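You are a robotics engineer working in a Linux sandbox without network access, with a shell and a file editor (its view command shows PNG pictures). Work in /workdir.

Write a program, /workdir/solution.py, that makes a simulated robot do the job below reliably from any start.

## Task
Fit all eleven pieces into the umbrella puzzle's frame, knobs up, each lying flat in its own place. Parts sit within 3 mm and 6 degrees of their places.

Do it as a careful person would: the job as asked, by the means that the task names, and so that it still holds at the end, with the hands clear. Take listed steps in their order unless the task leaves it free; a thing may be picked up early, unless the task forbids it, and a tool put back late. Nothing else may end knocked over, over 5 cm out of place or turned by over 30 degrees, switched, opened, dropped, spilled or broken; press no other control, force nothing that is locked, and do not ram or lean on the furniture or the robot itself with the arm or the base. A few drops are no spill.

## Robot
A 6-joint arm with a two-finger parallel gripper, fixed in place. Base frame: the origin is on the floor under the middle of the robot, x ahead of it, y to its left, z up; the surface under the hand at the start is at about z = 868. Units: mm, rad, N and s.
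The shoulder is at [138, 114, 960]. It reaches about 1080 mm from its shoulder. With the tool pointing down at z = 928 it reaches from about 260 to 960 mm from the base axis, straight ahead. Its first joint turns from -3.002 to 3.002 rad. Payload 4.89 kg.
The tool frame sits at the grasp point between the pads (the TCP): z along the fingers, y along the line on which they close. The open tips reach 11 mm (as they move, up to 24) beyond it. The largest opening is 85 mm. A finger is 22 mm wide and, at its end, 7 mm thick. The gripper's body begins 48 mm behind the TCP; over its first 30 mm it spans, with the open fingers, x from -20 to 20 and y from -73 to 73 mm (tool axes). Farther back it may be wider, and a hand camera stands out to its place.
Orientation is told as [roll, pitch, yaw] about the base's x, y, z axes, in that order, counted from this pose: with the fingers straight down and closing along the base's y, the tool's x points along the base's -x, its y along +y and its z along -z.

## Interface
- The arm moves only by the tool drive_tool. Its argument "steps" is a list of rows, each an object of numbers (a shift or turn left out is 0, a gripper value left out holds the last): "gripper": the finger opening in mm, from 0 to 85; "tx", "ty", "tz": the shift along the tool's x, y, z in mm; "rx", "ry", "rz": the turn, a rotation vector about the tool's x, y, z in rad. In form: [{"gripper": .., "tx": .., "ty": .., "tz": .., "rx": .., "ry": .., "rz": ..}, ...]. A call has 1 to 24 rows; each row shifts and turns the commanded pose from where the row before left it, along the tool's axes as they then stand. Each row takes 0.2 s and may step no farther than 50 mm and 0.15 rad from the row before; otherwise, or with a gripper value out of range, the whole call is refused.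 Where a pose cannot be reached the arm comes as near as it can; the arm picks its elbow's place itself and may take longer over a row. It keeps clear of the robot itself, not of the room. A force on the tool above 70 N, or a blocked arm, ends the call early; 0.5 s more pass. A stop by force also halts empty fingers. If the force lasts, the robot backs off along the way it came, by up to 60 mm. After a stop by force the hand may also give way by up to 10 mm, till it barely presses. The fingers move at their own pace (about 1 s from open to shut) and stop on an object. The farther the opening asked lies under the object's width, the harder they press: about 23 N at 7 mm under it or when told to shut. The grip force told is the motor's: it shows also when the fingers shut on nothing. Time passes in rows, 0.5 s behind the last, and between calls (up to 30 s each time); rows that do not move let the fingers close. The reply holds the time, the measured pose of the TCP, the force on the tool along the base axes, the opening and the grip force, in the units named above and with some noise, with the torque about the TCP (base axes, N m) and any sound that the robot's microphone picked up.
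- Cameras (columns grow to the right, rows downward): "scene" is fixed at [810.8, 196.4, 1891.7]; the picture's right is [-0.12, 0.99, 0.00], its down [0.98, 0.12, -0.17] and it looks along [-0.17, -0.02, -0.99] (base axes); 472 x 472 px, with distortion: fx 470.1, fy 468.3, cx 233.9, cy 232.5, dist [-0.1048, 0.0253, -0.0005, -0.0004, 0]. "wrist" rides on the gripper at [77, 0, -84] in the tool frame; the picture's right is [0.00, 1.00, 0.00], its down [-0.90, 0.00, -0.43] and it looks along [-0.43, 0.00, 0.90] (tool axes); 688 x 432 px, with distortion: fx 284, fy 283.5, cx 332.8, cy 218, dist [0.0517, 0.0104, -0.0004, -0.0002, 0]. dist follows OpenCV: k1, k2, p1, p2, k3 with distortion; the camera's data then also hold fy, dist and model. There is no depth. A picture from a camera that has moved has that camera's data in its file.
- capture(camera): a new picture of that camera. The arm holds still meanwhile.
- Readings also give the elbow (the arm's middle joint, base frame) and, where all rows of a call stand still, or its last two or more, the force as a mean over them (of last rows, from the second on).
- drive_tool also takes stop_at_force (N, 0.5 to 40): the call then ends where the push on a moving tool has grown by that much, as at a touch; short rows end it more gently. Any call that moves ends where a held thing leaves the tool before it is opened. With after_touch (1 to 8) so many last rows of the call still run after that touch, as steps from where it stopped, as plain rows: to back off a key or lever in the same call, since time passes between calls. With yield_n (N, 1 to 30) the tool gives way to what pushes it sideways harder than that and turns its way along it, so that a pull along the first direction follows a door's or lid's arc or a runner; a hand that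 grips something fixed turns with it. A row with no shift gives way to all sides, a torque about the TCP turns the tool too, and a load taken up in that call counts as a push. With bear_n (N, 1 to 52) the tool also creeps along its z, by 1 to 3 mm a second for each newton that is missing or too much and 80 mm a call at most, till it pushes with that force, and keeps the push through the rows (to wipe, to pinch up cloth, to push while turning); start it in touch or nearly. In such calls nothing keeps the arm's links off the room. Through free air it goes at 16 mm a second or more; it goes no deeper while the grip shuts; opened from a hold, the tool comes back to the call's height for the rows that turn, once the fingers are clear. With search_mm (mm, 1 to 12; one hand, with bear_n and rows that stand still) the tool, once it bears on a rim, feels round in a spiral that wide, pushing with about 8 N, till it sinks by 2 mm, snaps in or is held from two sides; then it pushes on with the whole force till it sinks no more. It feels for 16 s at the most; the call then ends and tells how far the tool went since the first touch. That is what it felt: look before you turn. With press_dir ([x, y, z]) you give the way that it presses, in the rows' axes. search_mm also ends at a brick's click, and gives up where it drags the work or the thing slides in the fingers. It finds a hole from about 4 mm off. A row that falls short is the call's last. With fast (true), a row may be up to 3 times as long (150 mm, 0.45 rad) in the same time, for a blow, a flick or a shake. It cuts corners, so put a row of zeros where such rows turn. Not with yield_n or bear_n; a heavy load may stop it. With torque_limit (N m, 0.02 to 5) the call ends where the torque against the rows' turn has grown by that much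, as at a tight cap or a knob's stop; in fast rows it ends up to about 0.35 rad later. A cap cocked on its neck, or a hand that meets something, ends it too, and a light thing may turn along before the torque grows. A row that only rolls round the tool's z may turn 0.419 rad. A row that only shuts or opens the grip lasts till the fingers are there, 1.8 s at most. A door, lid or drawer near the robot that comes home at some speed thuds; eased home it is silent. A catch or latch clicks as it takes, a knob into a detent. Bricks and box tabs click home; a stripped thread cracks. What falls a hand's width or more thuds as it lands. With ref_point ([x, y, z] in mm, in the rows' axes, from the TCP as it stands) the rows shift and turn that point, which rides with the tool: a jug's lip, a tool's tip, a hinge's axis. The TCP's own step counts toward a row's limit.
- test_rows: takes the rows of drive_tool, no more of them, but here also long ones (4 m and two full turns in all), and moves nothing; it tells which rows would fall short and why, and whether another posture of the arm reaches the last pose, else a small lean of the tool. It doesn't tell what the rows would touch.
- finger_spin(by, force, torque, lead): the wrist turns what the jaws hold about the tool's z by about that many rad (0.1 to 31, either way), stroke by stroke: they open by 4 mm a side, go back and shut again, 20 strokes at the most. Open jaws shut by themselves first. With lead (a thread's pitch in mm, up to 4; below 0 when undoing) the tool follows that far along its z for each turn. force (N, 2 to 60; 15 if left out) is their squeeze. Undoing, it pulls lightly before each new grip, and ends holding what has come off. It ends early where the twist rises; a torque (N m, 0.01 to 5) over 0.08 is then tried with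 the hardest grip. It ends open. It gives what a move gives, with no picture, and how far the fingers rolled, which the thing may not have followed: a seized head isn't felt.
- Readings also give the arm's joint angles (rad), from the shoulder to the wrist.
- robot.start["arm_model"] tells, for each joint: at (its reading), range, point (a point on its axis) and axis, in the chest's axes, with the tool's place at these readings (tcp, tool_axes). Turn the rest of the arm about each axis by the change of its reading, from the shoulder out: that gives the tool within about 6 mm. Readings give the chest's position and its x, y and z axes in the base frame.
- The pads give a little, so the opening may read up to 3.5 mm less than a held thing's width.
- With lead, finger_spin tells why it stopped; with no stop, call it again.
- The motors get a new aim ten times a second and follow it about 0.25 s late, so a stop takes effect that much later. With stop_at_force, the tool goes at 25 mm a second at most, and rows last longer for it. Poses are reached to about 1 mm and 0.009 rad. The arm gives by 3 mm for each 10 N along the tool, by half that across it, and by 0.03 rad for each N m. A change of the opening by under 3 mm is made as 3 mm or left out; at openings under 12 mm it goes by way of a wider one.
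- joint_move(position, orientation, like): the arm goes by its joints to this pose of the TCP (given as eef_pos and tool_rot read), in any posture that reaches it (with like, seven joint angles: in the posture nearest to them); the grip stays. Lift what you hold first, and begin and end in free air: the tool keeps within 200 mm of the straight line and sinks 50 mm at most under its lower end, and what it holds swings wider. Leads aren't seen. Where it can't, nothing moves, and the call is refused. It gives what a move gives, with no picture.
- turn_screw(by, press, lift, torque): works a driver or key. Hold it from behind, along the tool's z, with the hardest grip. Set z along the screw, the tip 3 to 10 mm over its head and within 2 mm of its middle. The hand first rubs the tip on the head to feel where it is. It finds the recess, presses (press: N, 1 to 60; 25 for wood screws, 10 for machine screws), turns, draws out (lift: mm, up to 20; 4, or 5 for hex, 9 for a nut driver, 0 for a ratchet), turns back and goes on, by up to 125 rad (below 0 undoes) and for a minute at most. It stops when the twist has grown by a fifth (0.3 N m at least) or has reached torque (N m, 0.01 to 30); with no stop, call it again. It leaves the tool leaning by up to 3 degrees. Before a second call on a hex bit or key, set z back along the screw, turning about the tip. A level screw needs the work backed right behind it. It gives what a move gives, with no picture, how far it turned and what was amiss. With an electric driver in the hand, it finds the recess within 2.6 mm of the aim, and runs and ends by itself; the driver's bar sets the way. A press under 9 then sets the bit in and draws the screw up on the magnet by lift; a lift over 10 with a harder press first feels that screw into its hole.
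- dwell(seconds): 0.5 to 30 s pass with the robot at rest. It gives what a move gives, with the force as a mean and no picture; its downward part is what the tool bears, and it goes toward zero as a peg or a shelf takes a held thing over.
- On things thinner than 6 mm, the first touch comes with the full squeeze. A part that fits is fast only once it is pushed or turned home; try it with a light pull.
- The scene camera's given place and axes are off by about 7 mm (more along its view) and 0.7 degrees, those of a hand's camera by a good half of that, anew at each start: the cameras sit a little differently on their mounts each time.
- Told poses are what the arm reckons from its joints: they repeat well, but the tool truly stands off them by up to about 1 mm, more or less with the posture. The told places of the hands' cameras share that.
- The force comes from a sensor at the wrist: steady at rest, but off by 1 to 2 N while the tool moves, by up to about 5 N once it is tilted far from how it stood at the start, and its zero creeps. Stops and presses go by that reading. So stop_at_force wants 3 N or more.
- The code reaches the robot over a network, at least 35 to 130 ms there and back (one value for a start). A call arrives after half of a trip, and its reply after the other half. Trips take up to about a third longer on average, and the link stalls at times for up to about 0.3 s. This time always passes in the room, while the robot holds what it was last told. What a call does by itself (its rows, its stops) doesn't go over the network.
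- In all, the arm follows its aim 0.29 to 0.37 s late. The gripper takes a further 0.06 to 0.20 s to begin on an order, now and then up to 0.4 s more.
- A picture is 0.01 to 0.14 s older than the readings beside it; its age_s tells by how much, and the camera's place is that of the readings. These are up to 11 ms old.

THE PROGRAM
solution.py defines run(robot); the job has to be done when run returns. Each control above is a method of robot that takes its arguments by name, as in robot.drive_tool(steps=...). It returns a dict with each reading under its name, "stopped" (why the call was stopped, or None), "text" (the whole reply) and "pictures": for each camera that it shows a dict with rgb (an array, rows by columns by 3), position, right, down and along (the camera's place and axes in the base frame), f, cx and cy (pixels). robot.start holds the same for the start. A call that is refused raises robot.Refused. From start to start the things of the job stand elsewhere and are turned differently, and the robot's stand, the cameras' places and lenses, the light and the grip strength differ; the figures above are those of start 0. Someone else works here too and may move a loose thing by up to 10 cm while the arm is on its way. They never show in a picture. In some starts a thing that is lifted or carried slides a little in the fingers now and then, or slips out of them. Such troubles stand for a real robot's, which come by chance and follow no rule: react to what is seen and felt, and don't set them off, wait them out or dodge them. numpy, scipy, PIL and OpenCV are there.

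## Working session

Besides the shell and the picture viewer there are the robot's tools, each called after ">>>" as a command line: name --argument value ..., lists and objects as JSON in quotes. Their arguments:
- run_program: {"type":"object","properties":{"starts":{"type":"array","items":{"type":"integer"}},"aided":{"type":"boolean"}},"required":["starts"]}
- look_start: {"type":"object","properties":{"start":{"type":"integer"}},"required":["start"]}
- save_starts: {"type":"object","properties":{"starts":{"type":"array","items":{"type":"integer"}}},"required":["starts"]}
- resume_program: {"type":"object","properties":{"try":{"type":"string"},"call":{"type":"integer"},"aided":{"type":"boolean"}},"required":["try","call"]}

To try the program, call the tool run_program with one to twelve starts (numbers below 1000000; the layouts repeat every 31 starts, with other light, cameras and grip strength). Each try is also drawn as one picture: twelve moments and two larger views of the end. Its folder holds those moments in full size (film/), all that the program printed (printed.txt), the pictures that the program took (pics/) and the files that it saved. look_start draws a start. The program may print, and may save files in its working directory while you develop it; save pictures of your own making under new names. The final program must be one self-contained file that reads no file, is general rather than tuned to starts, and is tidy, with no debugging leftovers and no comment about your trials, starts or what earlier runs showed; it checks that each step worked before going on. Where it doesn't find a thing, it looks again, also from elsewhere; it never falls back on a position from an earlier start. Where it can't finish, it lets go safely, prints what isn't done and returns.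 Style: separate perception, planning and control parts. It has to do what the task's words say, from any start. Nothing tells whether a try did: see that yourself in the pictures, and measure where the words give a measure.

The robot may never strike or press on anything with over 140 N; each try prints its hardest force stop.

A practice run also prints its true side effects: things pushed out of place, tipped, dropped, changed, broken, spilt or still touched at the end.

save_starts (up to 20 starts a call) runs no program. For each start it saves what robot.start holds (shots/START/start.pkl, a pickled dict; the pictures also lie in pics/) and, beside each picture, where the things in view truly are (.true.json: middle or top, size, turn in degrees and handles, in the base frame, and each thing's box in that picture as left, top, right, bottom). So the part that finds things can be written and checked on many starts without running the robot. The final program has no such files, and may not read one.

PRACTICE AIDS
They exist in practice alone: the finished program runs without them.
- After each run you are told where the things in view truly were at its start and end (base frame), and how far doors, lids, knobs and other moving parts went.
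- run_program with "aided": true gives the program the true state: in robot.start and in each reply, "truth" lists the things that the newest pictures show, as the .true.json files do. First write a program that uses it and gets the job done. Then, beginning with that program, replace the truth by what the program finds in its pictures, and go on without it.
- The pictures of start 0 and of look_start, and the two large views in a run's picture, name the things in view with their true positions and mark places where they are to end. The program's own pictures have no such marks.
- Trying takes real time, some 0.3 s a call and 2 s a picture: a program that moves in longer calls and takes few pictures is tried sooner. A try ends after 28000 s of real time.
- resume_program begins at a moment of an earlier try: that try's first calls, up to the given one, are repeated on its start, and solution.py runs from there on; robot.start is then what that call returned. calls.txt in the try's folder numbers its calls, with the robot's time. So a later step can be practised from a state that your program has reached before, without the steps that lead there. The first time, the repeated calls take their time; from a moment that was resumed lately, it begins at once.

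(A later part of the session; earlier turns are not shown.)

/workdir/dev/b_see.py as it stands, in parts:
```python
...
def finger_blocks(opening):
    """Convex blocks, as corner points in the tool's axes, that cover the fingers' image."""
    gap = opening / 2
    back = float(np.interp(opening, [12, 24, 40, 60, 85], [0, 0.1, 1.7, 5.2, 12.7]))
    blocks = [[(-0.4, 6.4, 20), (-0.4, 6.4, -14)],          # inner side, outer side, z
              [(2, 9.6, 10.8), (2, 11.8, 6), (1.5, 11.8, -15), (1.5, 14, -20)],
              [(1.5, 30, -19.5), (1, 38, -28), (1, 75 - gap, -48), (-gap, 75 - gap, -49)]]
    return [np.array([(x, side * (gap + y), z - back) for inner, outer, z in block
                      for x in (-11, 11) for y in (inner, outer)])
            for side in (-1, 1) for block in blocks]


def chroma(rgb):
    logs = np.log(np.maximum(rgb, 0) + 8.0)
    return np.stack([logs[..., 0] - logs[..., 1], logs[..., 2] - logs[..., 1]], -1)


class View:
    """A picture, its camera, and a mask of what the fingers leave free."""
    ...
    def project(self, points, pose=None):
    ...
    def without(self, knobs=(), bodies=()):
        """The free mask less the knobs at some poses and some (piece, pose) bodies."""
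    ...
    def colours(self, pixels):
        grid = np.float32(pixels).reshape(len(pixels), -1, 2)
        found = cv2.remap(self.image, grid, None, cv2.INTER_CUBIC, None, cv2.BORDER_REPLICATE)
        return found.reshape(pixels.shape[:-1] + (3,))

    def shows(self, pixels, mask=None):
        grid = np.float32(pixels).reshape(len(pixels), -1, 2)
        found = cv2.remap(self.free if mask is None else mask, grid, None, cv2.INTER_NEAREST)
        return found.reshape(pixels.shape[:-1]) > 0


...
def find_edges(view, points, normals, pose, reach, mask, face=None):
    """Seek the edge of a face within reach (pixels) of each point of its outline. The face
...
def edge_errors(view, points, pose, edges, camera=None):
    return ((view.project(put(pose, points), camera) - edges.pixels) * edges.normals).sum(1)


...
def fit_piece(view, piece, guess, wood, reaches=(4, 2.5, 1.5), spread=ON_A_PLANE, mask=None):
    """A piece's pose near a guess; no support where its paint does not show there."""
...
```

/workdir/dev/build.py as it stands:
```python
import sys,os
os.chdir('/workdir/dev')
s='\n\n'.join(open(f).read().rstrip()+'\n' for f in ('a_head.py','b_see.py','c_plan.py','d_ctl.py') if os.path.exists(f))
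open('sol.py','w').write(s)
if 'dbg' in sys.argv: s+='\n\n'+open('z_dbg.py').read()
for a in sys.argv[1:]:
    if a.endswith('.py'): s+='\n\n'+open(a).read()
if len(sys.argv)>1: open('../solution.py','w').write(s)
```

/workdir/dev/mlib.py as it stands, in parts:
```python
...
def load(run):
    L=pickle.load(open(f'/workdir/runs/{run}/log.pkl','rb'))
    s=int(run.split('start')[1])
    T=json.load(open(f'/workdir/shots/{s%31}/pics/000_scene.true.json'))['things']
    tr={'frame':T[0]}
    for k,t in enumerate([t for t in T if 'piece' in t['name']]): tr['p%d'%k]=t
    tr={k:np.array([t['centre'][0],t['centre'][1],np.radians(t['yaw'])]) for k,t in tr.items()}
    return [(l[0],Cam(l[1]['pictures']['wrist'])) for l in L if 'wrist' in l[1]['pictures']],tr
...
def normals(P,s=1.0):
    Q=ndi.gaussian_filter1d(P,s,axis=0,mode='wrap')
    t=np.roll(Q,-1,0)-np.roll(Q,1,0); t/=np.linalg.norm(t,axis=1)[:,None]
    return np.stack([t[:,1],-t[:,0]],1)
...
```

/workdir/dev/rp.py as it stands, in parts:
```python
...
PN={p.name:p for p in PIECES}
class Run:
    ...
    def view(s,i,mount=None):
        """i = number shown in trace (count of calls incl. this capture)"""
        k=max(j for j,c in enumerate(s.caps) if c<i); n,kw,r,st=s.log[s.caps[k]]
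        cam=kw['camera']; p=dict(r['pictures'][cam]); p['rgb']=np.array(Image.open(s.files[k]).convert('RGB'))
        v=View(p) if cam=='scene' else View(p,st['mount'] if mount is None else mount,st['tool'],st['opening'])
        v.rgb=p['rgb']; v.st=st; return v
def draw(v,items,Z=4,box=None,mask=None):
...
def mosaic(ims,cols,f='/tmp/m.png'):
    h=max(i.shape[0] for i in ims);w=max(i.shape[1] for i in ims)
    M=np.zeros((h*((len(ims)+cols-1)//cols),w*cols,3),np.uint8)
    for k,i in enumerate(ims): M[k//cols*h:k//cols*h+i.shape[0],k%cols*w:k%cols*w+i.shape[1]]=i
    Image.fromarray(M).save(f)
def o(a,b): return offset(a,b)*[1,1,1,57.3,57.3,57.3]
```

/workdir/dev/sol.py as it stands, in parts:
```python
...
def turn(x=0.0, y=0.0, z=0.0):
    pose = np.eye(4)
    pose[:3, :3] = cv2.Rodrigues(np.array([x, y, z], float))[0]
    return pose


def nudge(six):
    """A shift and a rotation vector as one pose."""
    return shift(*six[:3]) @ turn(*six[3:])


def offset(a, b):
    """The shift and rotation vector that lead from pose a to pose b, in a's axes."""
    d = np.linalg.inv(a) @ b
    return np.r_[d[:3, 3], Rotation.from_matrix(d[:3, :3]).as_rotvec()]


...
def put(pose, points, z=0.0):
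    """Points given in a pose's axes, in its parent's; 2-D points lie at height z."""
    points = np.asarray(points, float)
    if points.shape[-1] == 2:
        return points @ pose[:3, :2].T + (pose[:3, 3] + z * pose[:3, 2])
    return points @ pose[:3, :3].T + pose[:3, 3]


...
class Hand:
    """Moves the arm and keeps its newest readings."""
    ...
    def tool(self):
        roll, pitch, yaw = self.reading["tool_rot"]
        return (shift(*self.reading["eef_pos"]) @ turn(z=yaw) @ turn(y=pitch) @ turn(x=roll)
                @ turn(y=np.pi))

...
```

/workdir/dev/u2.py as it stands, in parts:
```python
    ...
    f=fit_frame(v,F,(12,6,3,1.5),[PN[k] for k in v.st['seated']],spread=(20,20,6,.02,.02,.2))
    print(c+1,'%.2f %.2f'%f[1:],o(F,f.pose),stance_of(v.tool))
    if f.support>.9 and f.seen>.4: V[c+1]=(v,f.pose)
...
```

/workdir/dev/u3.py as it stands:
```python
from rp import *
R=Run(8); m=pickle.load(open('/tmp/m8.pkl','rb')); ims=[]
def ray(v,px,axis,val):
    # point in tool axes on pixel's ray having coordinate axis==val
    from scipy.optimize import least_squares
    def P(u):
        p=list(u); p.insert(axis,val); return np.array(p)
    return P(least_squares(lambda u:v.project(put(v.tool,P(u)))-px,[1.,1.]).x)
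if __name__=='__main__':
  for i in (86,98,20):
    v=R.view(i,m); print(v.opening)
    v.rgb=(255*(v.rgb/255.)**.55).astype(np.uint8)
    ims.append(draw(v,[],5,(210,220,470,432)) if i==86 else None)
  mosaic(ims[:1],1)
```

View /tmp/m.png

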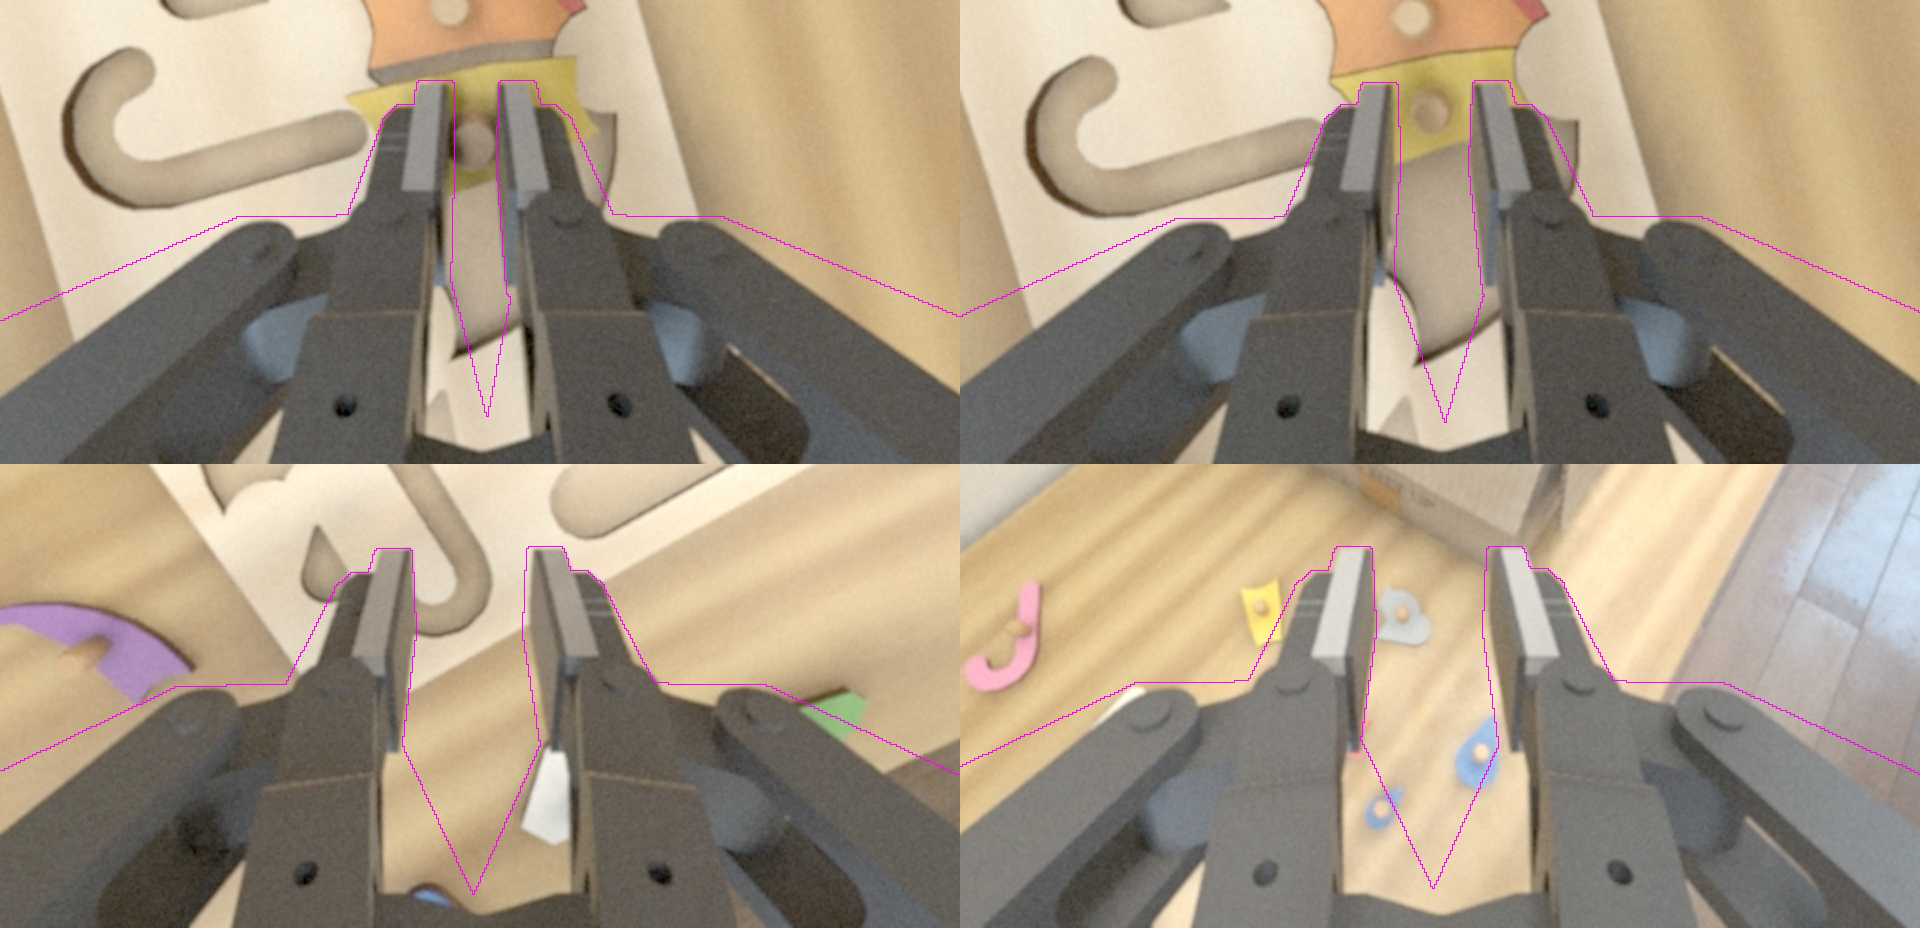

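```bash
cd /workdir/dev && python3 - <<'EOF'
s=open('b_see.py').read()
s=s.replace('''              [(1.5, 30, -19.5), (1, 38, -28), (1, 75 - gap, -48), (-gap, 75 - gap, -49)]]''','''              [(1.5, 30, -19.5), (1.5, 36, -26), (1.5, 62, -62)],
              [(-gap, 30, -34.5), (-gap, 50, -70)]]''')
s=s.replace('''    return [np.array([(x, side * (gap + y), z - back) for inner, outer, z in block
                      for x in (-11, 11) for y in (inner, outer)])
            for side in (-1, 1) for block in blocks]''','''    return [np.array([(x, side * (gap + y), z - back) for inner, outer, z in block
                      for x in (-11, 11) for y in (inner, outer)])
            for side in (-1, 1) for block in blocks]''')
s=s.replace("[(-gap, 30, -34.5), (-gap, 50, -70)]","[(-gap, 50, -50), (-gap, 50, -70)]")
open('b_see.py','w').write(s)
EOF
python3 build.py; cat > u6.py <<'EOF'
from u3 import *
ims=[];last=None
for c in R.caps:
    v=R.view(c+1,m)
    if not v.st['held']: continue
    p=PN[v.st['held']]
    if p is not last: hold=v.st['hold'].copy(); print(p.name)
    g=v.tool@hold
    f=fit_piece(v,p,g,v.st['wood'],(5,3,1.5,1.5),(3,3,.05,.001,.001,.1))
    if p is not last: hold=np.linalg.inv(v.tool)@f.pose; g=f.pose
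    last=p
    mask=v.without([f.pose]); px=v.project(put(f.pose,p.face)); face=np.median(chroma(v.colours(px))[v.shows(px,mask)],0)
    e=find_edges(v,p.points,p.normals,f.pose,2.5,mask,face); r=-edge_errors(v,p.points,f.pose,e)
    wall=((v.project(put(f.pose,p.points,-6))-v.project(put(f.pose,p.points)))*e.normals).sum(1)
    ok=e.weights>0
    H=np.linalg.inv(v.tool)@f.pose
    print(c+1,'%.2f %.2f'%f[1:],H[:3,3],'%.2f'%o(g,f.pose)[5],'dil away %.2f (%d) facing %.2f (%d) wall %.1f  rms %.2f'%(np.mean(r[ok&(wall<0)]),(ok&(wall<0)).sum(),np.mean(r[ok&(wall>0)]),(ok&(wall>0)).sum(),np.mean(wall[ok&(wall>0)]),np.std(r[ok])))
    im=draw(v,[(put(f.pose,p.points),(0,255,0))],4,(250,195,430,345),mask)
    for q,n,rr in zip(v.project(put(f.pose,p.points))[ok],e.normals[ok],r[ok]):
        a=(q-(250,195)+.5)*4; cv2.line(im,tuple(a.astype(int)),tuple((a+n*rr*4*8).astype(int)),(0,0,255),1)
    ims.append(im)
pickle.dump(ims,open('/tmp/ims.pkl','wb'))
mosaic(ims[:3]+ims[4:10],3)
EOF
python3 -W ignore u6.py
```

```text
red panel
37 0.88 0.66 [-6.19 -0.46 28.92] 0.00 dil away -0.09 (96) facing 0.08 (16) wall 1.7  rms 0.42
40 0.71 0.65 [-6.54 -0.59 28.78] -0.20 dil away -0.29 (96) facing 1.22 (16) wall 1.8  rms 0.83
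42 0.81 0.66 [-6.64 -0.39 28.73] -0.22 dil away -0.23 (98) facing 0.81 (16) wall 1.8  rms 0.73
50 0.58 0.65 [-5.9  -1.22 29.05] 0.36 dil away -0.41 (88) facing 0.62 (11) wall 1.5  rms 0.83
orange panel
60 0.99 0.66 [-5.16  0.49 28.41] 0.00 dil away -0.14 (50) facing -0.06 (45) wall 0.9  rms 0.39
63 0.89 0.68 [-4.22  0.33 28.84] -0.34 dil away -0.07 (50) facing 0.05 (49) wall 0.8  rms 0.54
65 0.85 0.69 [-3.98  0.64 28.95] 0.12 dil away -0.14 (50) facing 0.14 (47) wall 0.9  rms 0.57
yellow panel
83 1.00 0.64 [-5.21  0.03 29.56] -0.00 dil away 0.01 (43) facing -0.03 (48) wall 1.0  rms 0.17
86 0.83 0.61 [-6.57 -0.79 28.97] -0.22 dil away -0.24 (42) facing -0.06 (45) wall 1.0  rms 0.59
88 0.97 0.62 [-6.34 -0.78 29.06] 0.04 dil away -0.01 (41) facing 0.05 (47) wall 1.0  rms 0.34
green panel
104 0.99 0.60 [-4.69 -0.33 29.83] -0.00 dil away -0.22 (39) facing -0.01 (50) wall 1.7  rms 0.38
107 0.82 0.61 [-5.35  0.62 29.6 ] 0.01 dil away -0.28 (37) facing 0.24 (50) wall 1.7  rms 0.72
109 0.98 0.61 [-5.46  0.73 29.55] -0.02 dil away -0.09 (37) facing 0.02 (50) wall 1.7  rms 0.42
purple panel
132 0.90 0.71 [-5.73 -0.66 29.52] -0.00 dil away 0.04 (69) facing 0.20 (51) wall 1.8  rms 0.50
135 0.90 0.71 [-5.99 -0.65 29.43] 0.29 dil away -0.29 (70) facing -0.07 (52) wall 1.8  rms 0.41
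137 0.91 0.72 [-5.74 -0.75 29.53] 0.30 dil away -0.13 (69) facing 0.04 (52) wall 1.8  rms 0.37
handle
153 0.97 0.71 [-6.04 -0.6  28.33] 0.00 dil away 0.06 (88) facing 0.01 (70) wall 1.5  rms 0.30
156 0.88 0.72 [-5.51 -0.68 28.59] 0.28 dil away -0.10 (88) facing 0.10 (72) wall 1.5  rms 0.50
158 0.91 0.72 [-5.57 -0.42 28.56] 0.50 dil away -0.18 (87) facing 0.01 (72) wall 1.5  rms 0.44
white cloud
171 1.00 0.63 [-5.6  -0.7  29.29] -0.00 dil away 0.08 (82) facing -0.04 (17) wall 0.8  rms 0.14
174 0.90 0.67 [-5.23  0.78 29.46] 0.12 dil away -0.17 (88) facing -0.14 (17) wall 0.8  rms 0.60
176 0.98 0.64 [-5.12  0.45 29.51] -0.02 dil away -0.08 (84) facing -0.05 (17) wall 0.8  rms 0.36
193 0.93 0.69 [-4.89  0.74 29.61] -0.16 dil away -0.19 (92) facing -0.02 (17) wall 0.8  rms 0.57
grey cloud
216 0.99 0.61 [-5.11 -0.16 28.97] 0.00 dil away 0.09 (58) facing -0.07 (27) wall 0.8  rms 0.23
219 0.93 0.63 [-4.48 -0.86 29.26] -0.60 dil away -0.16 (59) facing 0.19 (27) wall 0.8  rms 0.50
221 0.87 0.63 [-4.52 -0.26 29.23] 0.40 dil away -0.04 (60) facing -0.17 (27) wall 0.8  rms 0.51
large raindrop
235 1.00 0.51 [-6.1  -0.45 28.94] 0.00 dil away -0.10 (41) facing 0.00 (16) wall 0.2  rms 0.22
238 0.92 0.54 [-5.17 -0.5  29.37] 0.10 dil away -0.42 (44) facing 0.47 (16) wall 0.2  rms 0.50
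240 0.82 0.54 [-5.44 -0.25 29.24] 0.24 dil away -0.28 (44) facing 0.06 (16) wall 0.2  rms 0.51
medium raindrop
254 0.97 0.46 [-4.2  -0.28 28.59] 0.00 dil away -0.28 (16) facing 0.01 (24) wall 1.0  rms 0.29
258 0.84 0.51 [-2.52  0.37 29.2 ] 0.34 dil away -0.07 (17) facing 0.00 (24) wall 0.9  rms 0.48
small raindrop
269 0.95 0.29 [-3.08 -0.92 28.49] 0.00 dil away -0.14 (4) facing 0.04 (15) wall 2.8  rms 0.30
272 0.71 0.31 [-2.63 -0.26 28.59] 0.27 dil away -0.55 (3) facing 0.02 (14) wall 2.9  rms 0.36
274 0.77 0.32 [-2.41 -0.22 28.64] -0.86 dil away -0.89 (3) facing 0.03 (15) wall 2.8  rms 0.43
```

View /tmp/m.png

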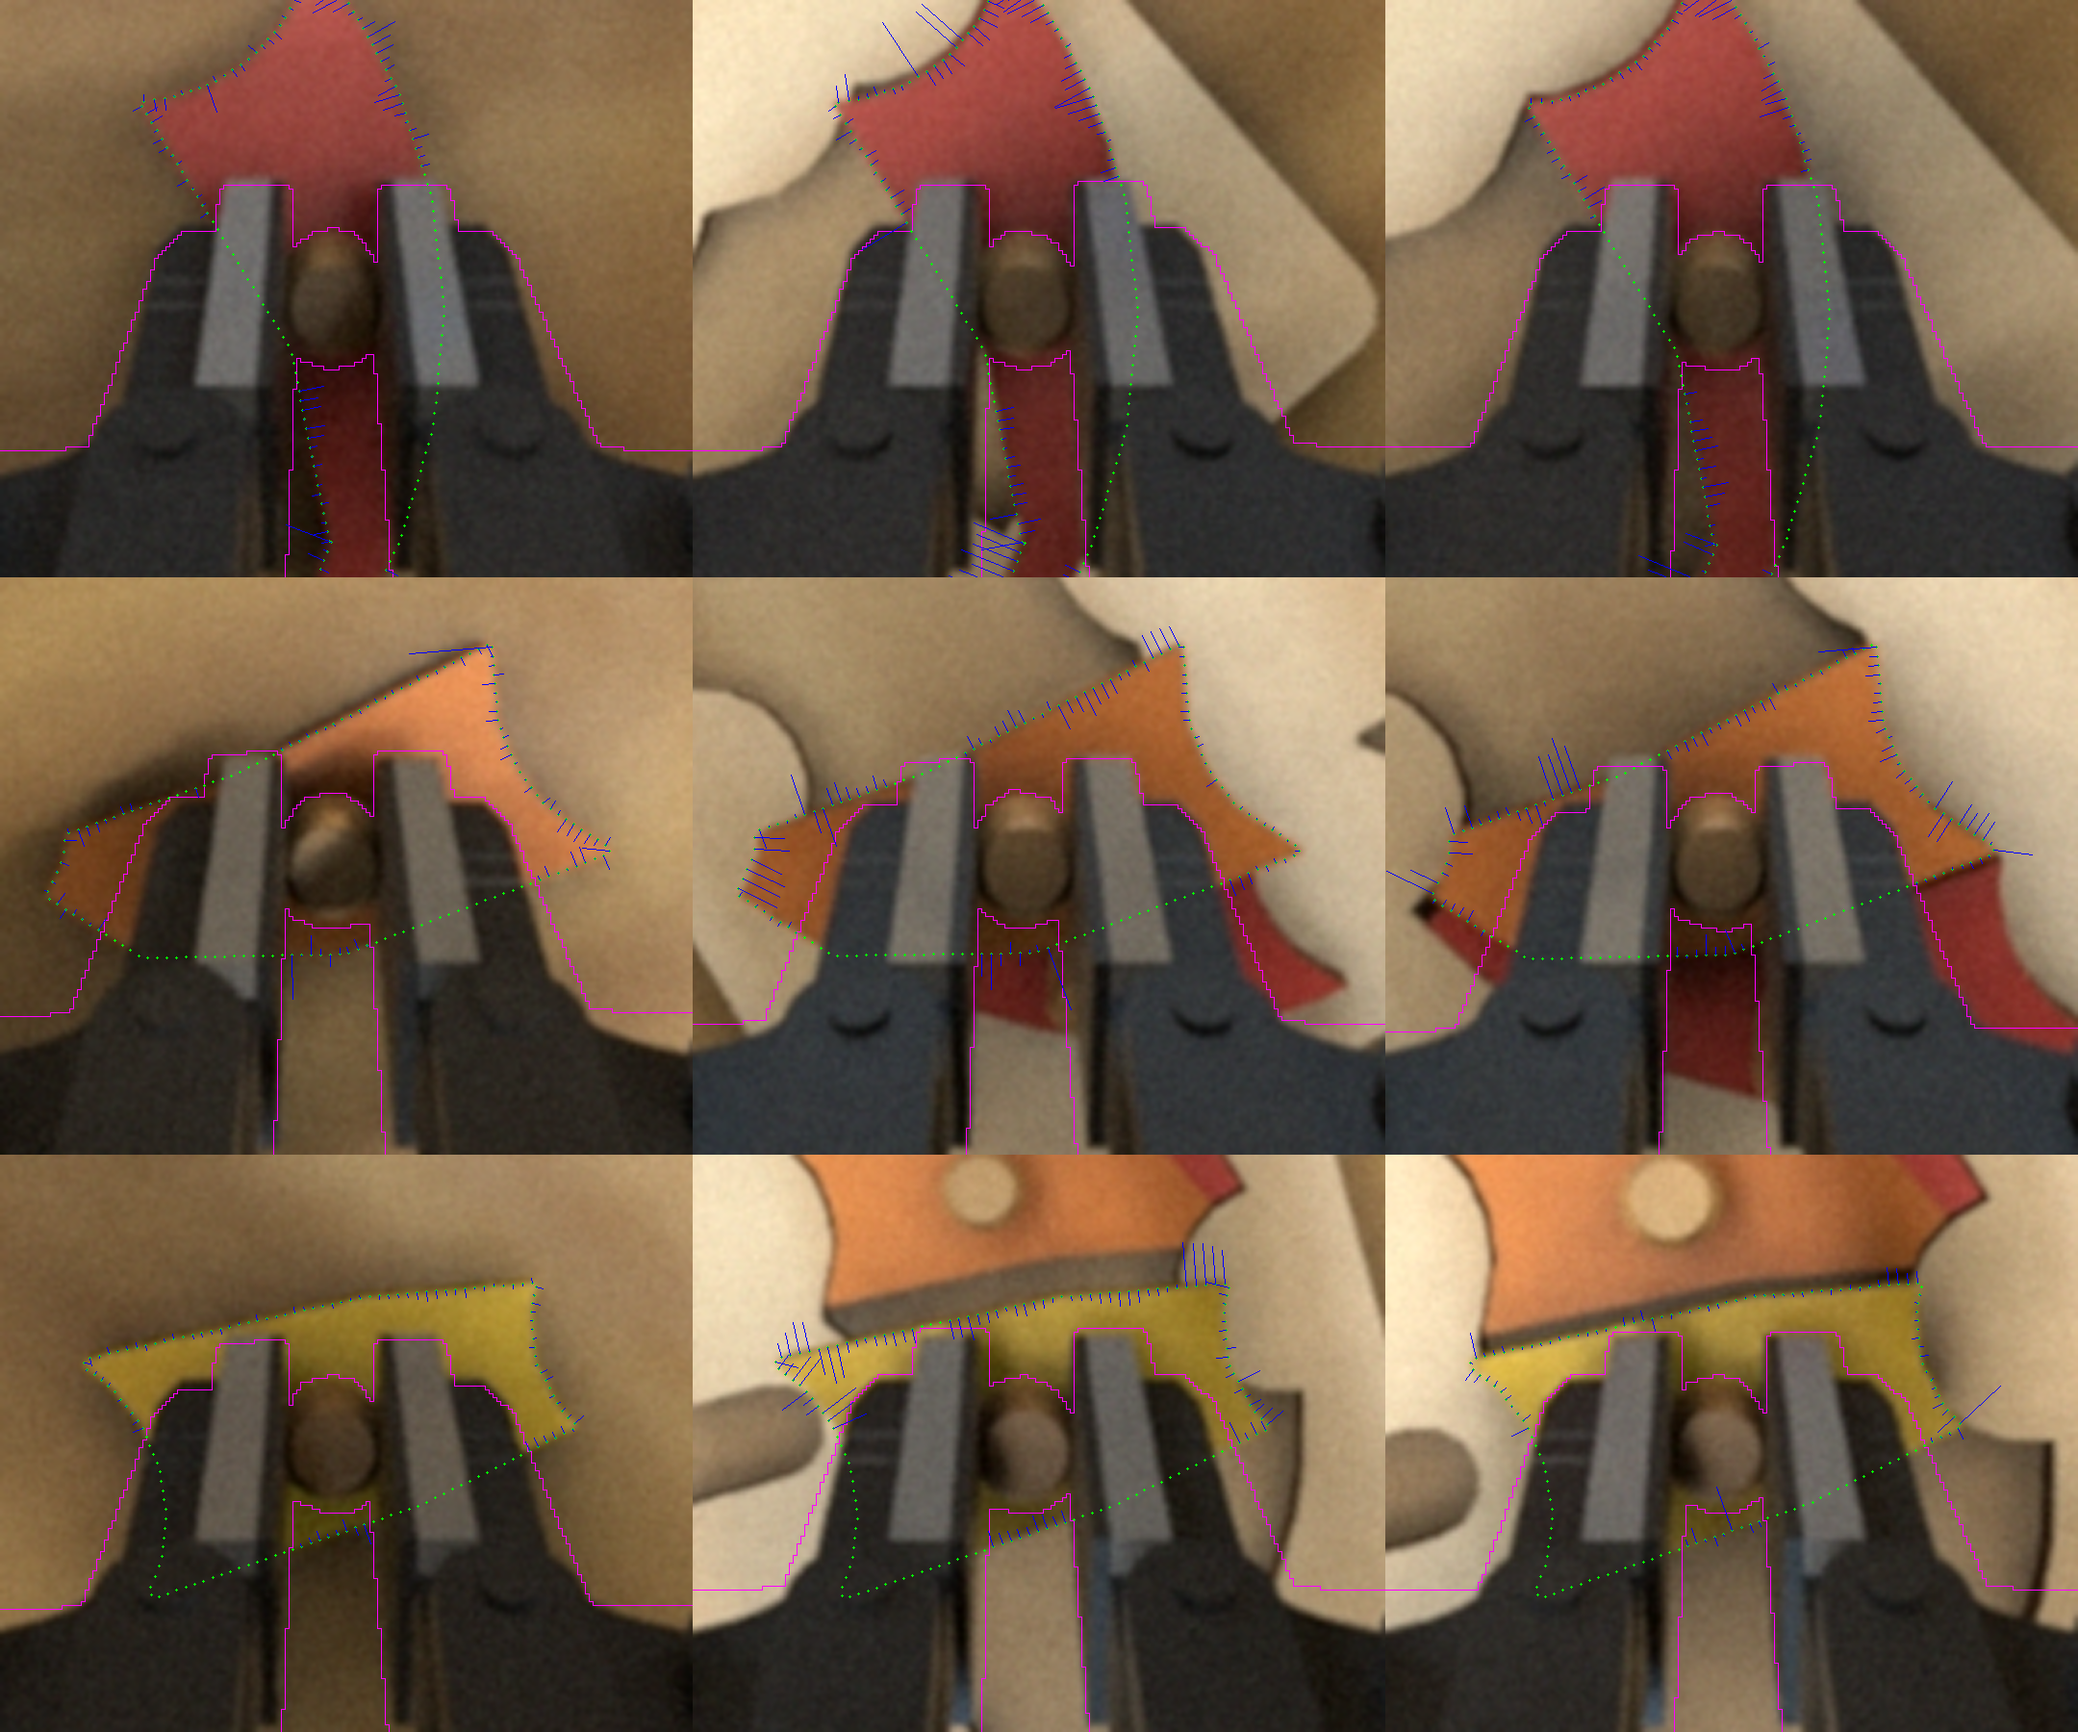

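```bash
cd /workdir/dev && cat > u7.py <<'EOF'
from u3 import *
class RR: start=R.start
h=Hand(RR); C=np.linalg.inv(h.tool)@View(R.start['pictures']['wrist']).told
print(C)
for c in R.caps:
    v=R.view(c+1,m); T=v.told@np.linalg.inv(C)
    n,k,r,_=R.log[c-1]
    print(c+1,(T-v.tool)[:3,3],o(v.tool,T)[3:],len(k['steps']),list(k)[1:],k['steps'][-1] if len(k['steps'][-1])<3 else '',r['stopped'],R.log[c][2]['pictures']['wrist'].get('age_s'))
print(R.log[c][2]); print(R.log[c-1][2]['text'])
EOF
python3 u7.py
```

```text
[[  0.    -0.9   -0.43  77.33]
 [  1.     0.    -0.    -0.29]
 [  0.    -0.43   0.9  -83.76]
 [  0.     0.     0.     1.  ]]
4 [-1.25 -1.46 -0.81] [-0.1  -0.12  0.02] 22 [] {'tx': 0.0} None 0.103
7 [-1.7   0.43 -0.49] [-0.13 -0.05  0.02] 14 [] {'tx': 0.0} None 0.118
9 [-1.58 -0.17  0.37] [-0.04 -0.02  0.08] 11 [] {'tx': 0.0} None 0.091
12 [-1.27 -1.28 -0.17] [-0.09 -0.13  0.07] 15 [] {'tx': 0.0} None 0.116
14 [-0.33 -0.73  0.23] [-0.13  0.    0.08] 12 [] {'tx': 0.0} None 0.119
16 [-0.06  0.22  0.09] [-0.02  0.02  0.02] 14 [] {'tx': 0.0} None 0.102
18 [-1.25  0.72 -0.24] [-0.16  0.02  0.1 ] 14 [] {'tx': 0.0} None 0.099
20 [-1.51 -0.29 -0.05] [-0.13 -0.01  0.07] 12 [] {'tx': 0.0} None 0.099
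22 [ 0.09 -0.07  0.1 ] [-0.13 -0.07  0.01] 22 [] {'tx': 0.0} None 0.116
24 [-0.17  0.18  0.08] [-0.01  0.03  0.03] 11 [] {'tx': 0.0} None 0.095
26 [0.18 0.13 0.3 ] [-0.1   0.01  0.05] 11 [] {'tx': 0.0} None 0.099
28 [-0.12  0.    0.1 ] [-0.02 -0.03  0.04] 7 [] {'tx': 0.0} None 0.115
30 [-0.4   0.19  0.71] [-0.12  0.04  0.06] 6 [] {'tx': 0.0} None 0.105
32 [-0.27  0.12  0.32] [-0.15 -0.05  0.08] 10 [] {'tx': 0.0} None 0.104
34 [ 0.12 -0.08 -0.41] [-0.05 -0.05  0.05] 13 [] {'tx': 0.0} None 0.094
37 [ 0.23 -0.15 -0.03] [-0.05 -0.02  0.02] 2 [] {'tx': 0.0} None 0.115
40 [ 0.13 -0.54 -0.03] [-0.04 -0.06  0.11] 12 [] {'tx': 0.0} None 0.113
42 [ 0.19 -0.29  0.1 ] [-0.01  0.01  0.02] 11 ['stop_at_force'] {'tx': 0.0} None 0.119
50 [ 0.04 -0.69 -0.26] [-0.02 -0.02  0.07] 3 [] {'tx': 0.0} None 0.103
57 [-1.74 -0.09 -0.25] [-0.15  0.   -0.01] 4 [] {'tx': 0.0} None 0.121
60 [-1.56  0.04  0.03] [-0.07 -0.07  0.02] 2 [] {'tx': 0.0} None 0.122
63 [-0.59  0.9   0.1 ] [-0.04  0.03  0.04] 14 [] {'tx': 0.0} None 0.117
65 [-0.83  0.51 -0.01] [-0.13  0.05  0.04] 11 ['stop_at_force'] {'tx': 0.0} None 0.106
77 [-0.67  0.63 -0.22] [-0.09  0.07  0.1 ] 5 [] {'tx': 0.0} None 0.103
80 [-0.36  0.83  0.09] [-0.06 -0.02  0.02] 11 [] {'tx': 0.0} None 0.091
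83 [-0.2   0.32  0.09] [-0.08  0.    0.  ] 2 [] {'tx': 0.0} None 0.102
86 [-0.76 -1.34 -0.37] [-0.1  -0.1   0.07] 22 [] {'tx': 0.0} None 0.122
88 [-0.76 -1.08  0.22] [-0.05 -0.04  0.08] 11 ['stop_at_force'] {'tx': 0.0} None 0.091
98 [-0.59 -1.24 -0.06] [-0.1  -0.06  0.05] 5 [] {'tx': 0.0} None 0.092
101 [0.11 0.1  0.17] [-0.11 -0.01  0.1 ] 16 [] {'tx': 0.0} None 0.108
104 [ 0.13  0.01 -0.04] [ 0.01 -0.    0.02] 2 [] {'tx': 0.0} None 0.105
107 [-1.24  0.4   0.01] [-0.17 -0.02  0.08] 17 [] {'tx': 0.0} None 0.114
109 [-1.34  0.54  0.32] [-0.05 -0.03  0.09] 11 ['stop_at_force'] {'tx': 0.0} None 0.097
125 [-1.34  0.52 -0.09] [-0.16 -0.02  0.08] 5 [] {'tx': 0.0} None 0.093
129 [-0.17 -1.12 -0.38] [-0.1  -0.04  0.1 ] 2 [] {'tx': 0.0} None 0.114
132 [-0.16 -0.82  0.12] [-0.09 -0.04  0.09] 2 [] {'tx': 0.0} None 0.122
135 [-0.09 -1.24 -0.07] [-0.06 -0.06  0.01] 9 [] {'tx': 0.0} None 0.116
137 [-0.27 -1.02  0.03] [-0.06 -0.06 -0.01] 11 ['stop_at_force'] {'tx': 0.0} None 0.105
147 [ 0.05 -1.01  0.02] [-0.03 -0.04  0.02] 5 [] {'tx': 0.0} None 0.1
150 [-1.14 -0.64  0.05] [-0.12 -0.08  0.06] 12 [] {'tx': 0.0} None 0.108
153 [-1.38 -1.11  0.26] [-0.05 -0.02  0.06] 2 [] {'tx': 0.0} None 0.089
156 [-0.65 -1.15 -0.08] [-0.12 -0.04  0.08] 11 [] {'tx': 0.0} None 0.104
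158 [-0.46 -1.28 -0.17] [-0.01 -0.04  0.01] 11 ['stop_at_force'] {'tx': 0.0} None 0.097
165 [-0.81 -1.29 -0.11] [-0.03 -0.02  0.02] 5 [] {'tx': 0.0} None 0.094
168 [-0.27 -0.85  0.16] [-0.11 -0.01  0.11] 7 [] {'tx': 0.0} None 0.101
171 [-0.16 -0.87 -0.04] [-0.1  -0.12  0.09] 2 [] {'tx': 0.0} None 0.109
174 [-0.86  0.63  0.04] [-0.08  0.08  0.07] 21 [] {'tx': 0.0} None 0.099
176 [-0.63  0.45  0.05] [-0.09  0.06  0.1 ] 11 ['stop_at_force'] {'tx': 0.0} None 0.115
193 [-0.97  0.31  0.03] [-0.06  0.09  0.03] 2 [] {'tx': 0.0} None 0.119
209 [-0.81  0.45  0.05] [-0.07  0.06  0.09] 5 [] {'tx': 0.0} None 0.121
213 [-1.22 -1.   -0.02] [-0.06 -0.09 -0.01] 8 [] {'tx': 0.0} None 0.106
216 [-1.31 -0.76  0.37] [-0.1  -0.07  0.11] 2 [] {'tx': 0.0} None 0.111
219 [-0.42 -0.98 -0.05] [-0.1  -0.05  0.05] 11 [] {'tx': 0.0} None 0.112
221 [-0.13 -1.15  0.18] [-0.05 -0.07  0.05] 11 ['stop_at_force'] {'tx': 0.0} None 0.108
229 [-0.25 -1.11 -0.06] [-0.05 -0.01  0.07] 5 [] {'tx': 0.0} None 0.107
232 [-0.34 -0.89  0.18] [-0.05 -0.08  0.07] 8 [] {'tx': 0.0} None 0.118
235 [-0.07 -1.17 -0.13] [-0.04 -0.07  0.09] 2 [] {'tx': 0.0} None 0.109
238 [ 0.05 -0.28 -0.11] [-0.06 -0.07  0.03] 11 [] {'tx': 0.0} None 0.104
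240 [ 0.23 -0.22 -0.21] [-0.11  0.02  0.09] 11 ['stop_at_force'] {'tx': 0.0} None 0.11
248 [ 0.14 -0.01 -0.21] [-0.12  0.01  0.09] 5 [] {'tx': 0.0} None 0.092
251 [-1.11 -1.2   0.01] [-0.15 -0.11  0.06] 19 [] {'tx': 0.0} None 0.108
254 [-1.31 -1.28 -0.01] [-0.07 -0.13  0.06] 2 [] {'tx': 0.0} None 0.092
258 [-0.69  0.75  0.26] [-0.11 -0.08  0.09] 6 [] {'tx': 0.0} None 0.101
266 [-0.49 -0.83  0.16] [ 0.02 -0.09 -0.  ] 24 [] {'tx': 0.0} None 0.092
269 [-0.68 -0.89  0.31] [-0.03 -0.13  0.13] 2 [] {'tx': 0.0} None 0.12
272 [ 0.33 -0.37  0.37] [-0.1   0.01  0.09] 13 [] {'tx': 0.0} None 0.099
274 [0.27 0.   0.16] [-0.07 -0.08  0.08] 11 ['stop_at_force'] {'tx': 0.0} None 0.091
289 [-0.16 -0.15  0.14] [-0.05 -0.06  0.09] 5 [] {'tx': 0.0} None 0.102
{'stopped': None, 'text': 'taken', 'taken': '', 'truth': [{'name': 'puzzle frame', 'centre': [719.0, 79.0, 875.0], 'size': [240.0, 190.0, 15.0], 'yaw': -90.0, 'tilt': 0, 'foot_top_z': [868.0, 883.0]}, {'name': 'canopy piece', 'centre': [764.0, 157.0, 889.0], 'size': [60.0, 69.0, 25.0], 'yaw': -90.0, 'tilt': 0, 'foot_top_z': [877.0, 902.0]}, {'name': 'canopy piece', 'centre': [762.0, 140.0, 889.0], 'size': [37.0, 63.0, 25.0], 'yaw': -90.0, 'tilt': 0, 'foot_top_z': [877.0, 902.0]}, {'name': 'canopy piece', 'centre': [758.0, 111.0, 889.0], 'size': [31.0, 57.0, 25.0], 'yaw': -90.0, 'tilt': 0, 'foot_top_z': [877.0, 902.0]}, {'name': 'canopy piece', 'centre': [761.0, 83.0, 889.0], 'size': [37.0, 63.0, 25.0], 'yaw': -90.0, 'tilt': 0, 'foot_top_z': [877.0, 902.0]}, {'name': 'canopy piece', 'centre': [764.0, 65.0, 889.0], 'size': [60.0, 69.0, 25.0], 'yaw': -90.0, 'tilt': 0, 'foot_top_z': [877.0, 902.0]}, {'name': 'handle piece', 'centre': [680.0, 129.0, 889.0], 'size': [50.0, 88.0, 25.0], 'yaw': -90.0, 'tilt': 0, 'foot_top_z': [877.0, 902.0]},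 {'name': 'cloud piece', 'centre': [666.0, 43.0, 889.0], 'size': [58.0, 52.0, 25.0], 'yaw': -91.0, 'tilt': 0, 'foot_top_z': [877.0, 902.0]}, {'name': 'cloud piece', 'centre': [664.0, -2.0, 889.0], 'size': [49.0, 47.0, 25.0], 'yaw': -91.0, 'tilt': 0, 'foot_top_z': [877.0, 902.0]}, {'name': 'large raindrop piece', 'centre': [769.0, -7.0, 889.0], 'size': [33.0, 54.0, 25.0], 'yaw': -90.0, 'tilt': 0, 'foot_top_z': [877.0, 902.0]}, {'name': 'medium raindrop piece', 'centre': [711.0, 7.0, 894.0], 'size': [39.0, 27.0, 25.0], 'yaw': -90.0, 'tilt': 12, 'foot_top_z': [877.0, 911.0]}, {'name': 'small raindrop piece', 'centre': [690.0, 167.0, 889.0], 'size': [21.0, 32.0, 25.0], 'yaw': -90.0, 'tilt': 0, 'foot_top_z': [877.0, 902.0]}], 'pictures': {'wrist': {'position': array([ 636.1,  182.1, 1048.4]), 'right': array([0.33, 0.95, 0.01]), 'down': array([ 0.92, -0.32,  0.23]), 'along': array([ 0.22, -0.07, -0.97]), 'f': 284.0, 'cx': 332.8, 'cy': 218.0, 'fy': 283.5, 'dist': array([ 0.05,  0.01, -0.  , -0.  ,  0.  ]), 'model': 'radial', 'age_s': 0.102}}}
time_s: 529.7
eef_pos: [691.2, 164.3, 950.0]
tool_rot: [0.007, 0.215, -0.33]
ft_force: [0.3, -1.2, -0.6]
moment: [0.18, 0.04, -0.04]
grip_width: 17.7
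finger_force: 0.0
joint angles: [0.017, 0.52, 0.0, 1.368, 1.689, 1.492, 0.34]
elbow: [271.1, 11.0, 1328.9]
joints allow a turn about the tool's z of: [2.618, -3.316]
chest position: [0.0, -0.2, 959.8]
chest axes: [[1.0, 0.0, 0.0], [0.0, 1.0, 0.0], [0.0, 0.0, 1.0]]
```

```bash
cd /workdir/dev && cat > u8.py <<'EOF'
from u3 import *
from scipy.optimize import least_squares
class RR: start=R.start
h=Hand(RR); C=np.linalg.inv(h.tool)@View(R.start['pictures']['wrist']).told
V=[R.view(c+1,m) for c in R.caps]
def res(x):
    out=[]
    for v in V:
        T=v.tool.copy(); T[:3,3]+=x[:3]; T[:3,:3]=turn(*x[3:6])[:3,:3]@T[:3,:3]
        U=v.told@np.linalg.inv(C@nudge(x[6:]))
        out.append(np.r_[(U-T)[:3,3],offset(T,U)[3:]*200])
    return np.ravel(out)
x=least_squares(res,np.zeros(12)).x
print(x*np.tile([1,1,1,57.3,57.3,57.3],2)); np.set_printoptions(precision=4); print(C@nudge(x[6:])); r=res(x).reshape(-1,6); print(r.std(0)*[1,1,1,.2865,.2865,.2865])
np.set_printoptions(precision=2)
for s in range(12):
    RR.start=pickle.load(open(f'../shots/{s}/start.pkl','rb'))
    print(o(C@nudge(x[6:]),np.linalg.inv(Hand(RR).tool)@View(RR.start['pictures']['wrist']).told),RR.start['chest position'],np.array(RR.start['arm_model']['tcp'])+(0,0,960)-RR.start['eef_pos'])
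EOF
python3 u8.py
```

```text
[-0.77 -0.27 -0.57 -0.03  0.02  0.01  0.31  0.82 -0.52 -0.03  0.06  0.1 ]
[[ -0.0006  -0.9027  -0.4303  76.8142]
 [  1.      -0.0007   0.       0.0249]
 [ -0.0003  -0.4303   0.9027 -84.577 ]
 [  0.       0.       0.       1.    ]]
[0.1241 0.1543 0.1653 0.0417 0.0392 0.0362]
[-0.23 -0.82  0.58 -0.   -0.12 -0.11] [-0.1, -0.1, 960.1] [ 0.1  0.2 -0.1]
[-0.27  0.25  0.85 -0.05 -0.1  -0.07] [-0.0, -0.1, 960.1] [-0.2 -0.2  0. ]
[ 0.72  0.17  0.83 -0.    0.01 -0.05] [0.1, -0.1, 960.0] [0.1 0.1 0. ]
[ 0.52  0.61  0.6  -0.05  0.12 -0.07] [-0.0, -0.1, 960.1] [0.3 0.  0.1]
[-0.17 -1.09  0.23 -0.08 -0.04 -0.06] [0.0, 0.0, 960.0] [0. 0. 0.]
[-0.   -1.22  0.5  -0.05  0.11 -0.15] [0.1, 0.0, 960.1] [-0.1 -0.1 -0.2]
[-0.31 -0.82  0.52  0.03 -0.06 -0.1 ] [0.0, -0.2, 959.8] [ 0.1  0.  -0.1]
[ 0.68 -0.15  0.57 -0.07  0.04  0.04] [-0.1, 0.0, 960.0] [0.  0.1 0.1]
[ 0.58  0.34  0.41 -0.02  0.04 -0.07] [0.0, -0.0, 959.9] [0.1 0.2 0.2]
[ 0.27 -0.64  0.45  0.06 -0.03 -0.02] [-0.1, -0.0, 959.9] [-0.2  0.  -0.2]
[ 0.48  0.26  0.71  0.   -0.09 -0.02] [-0.1, 0.1, 959.9] [0.2 0.1 0. ]
[ 0.77 -0.41  0.66 -0.05  0.   -0.07] [-0.2, -0.1, 959.9] [ 0.1  0.1 -0.1]
```

```bash
cd /workdir/dev && cat > u9.py <<'EOF'
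from u3 import *
ims=[R.view(i).rgb for i in (4,7,9)]+[R.start['pictures']['scene']['rgb']]
mosaic(ims,2)
EOF
python3 u9.py
```

```text
(no output)
```

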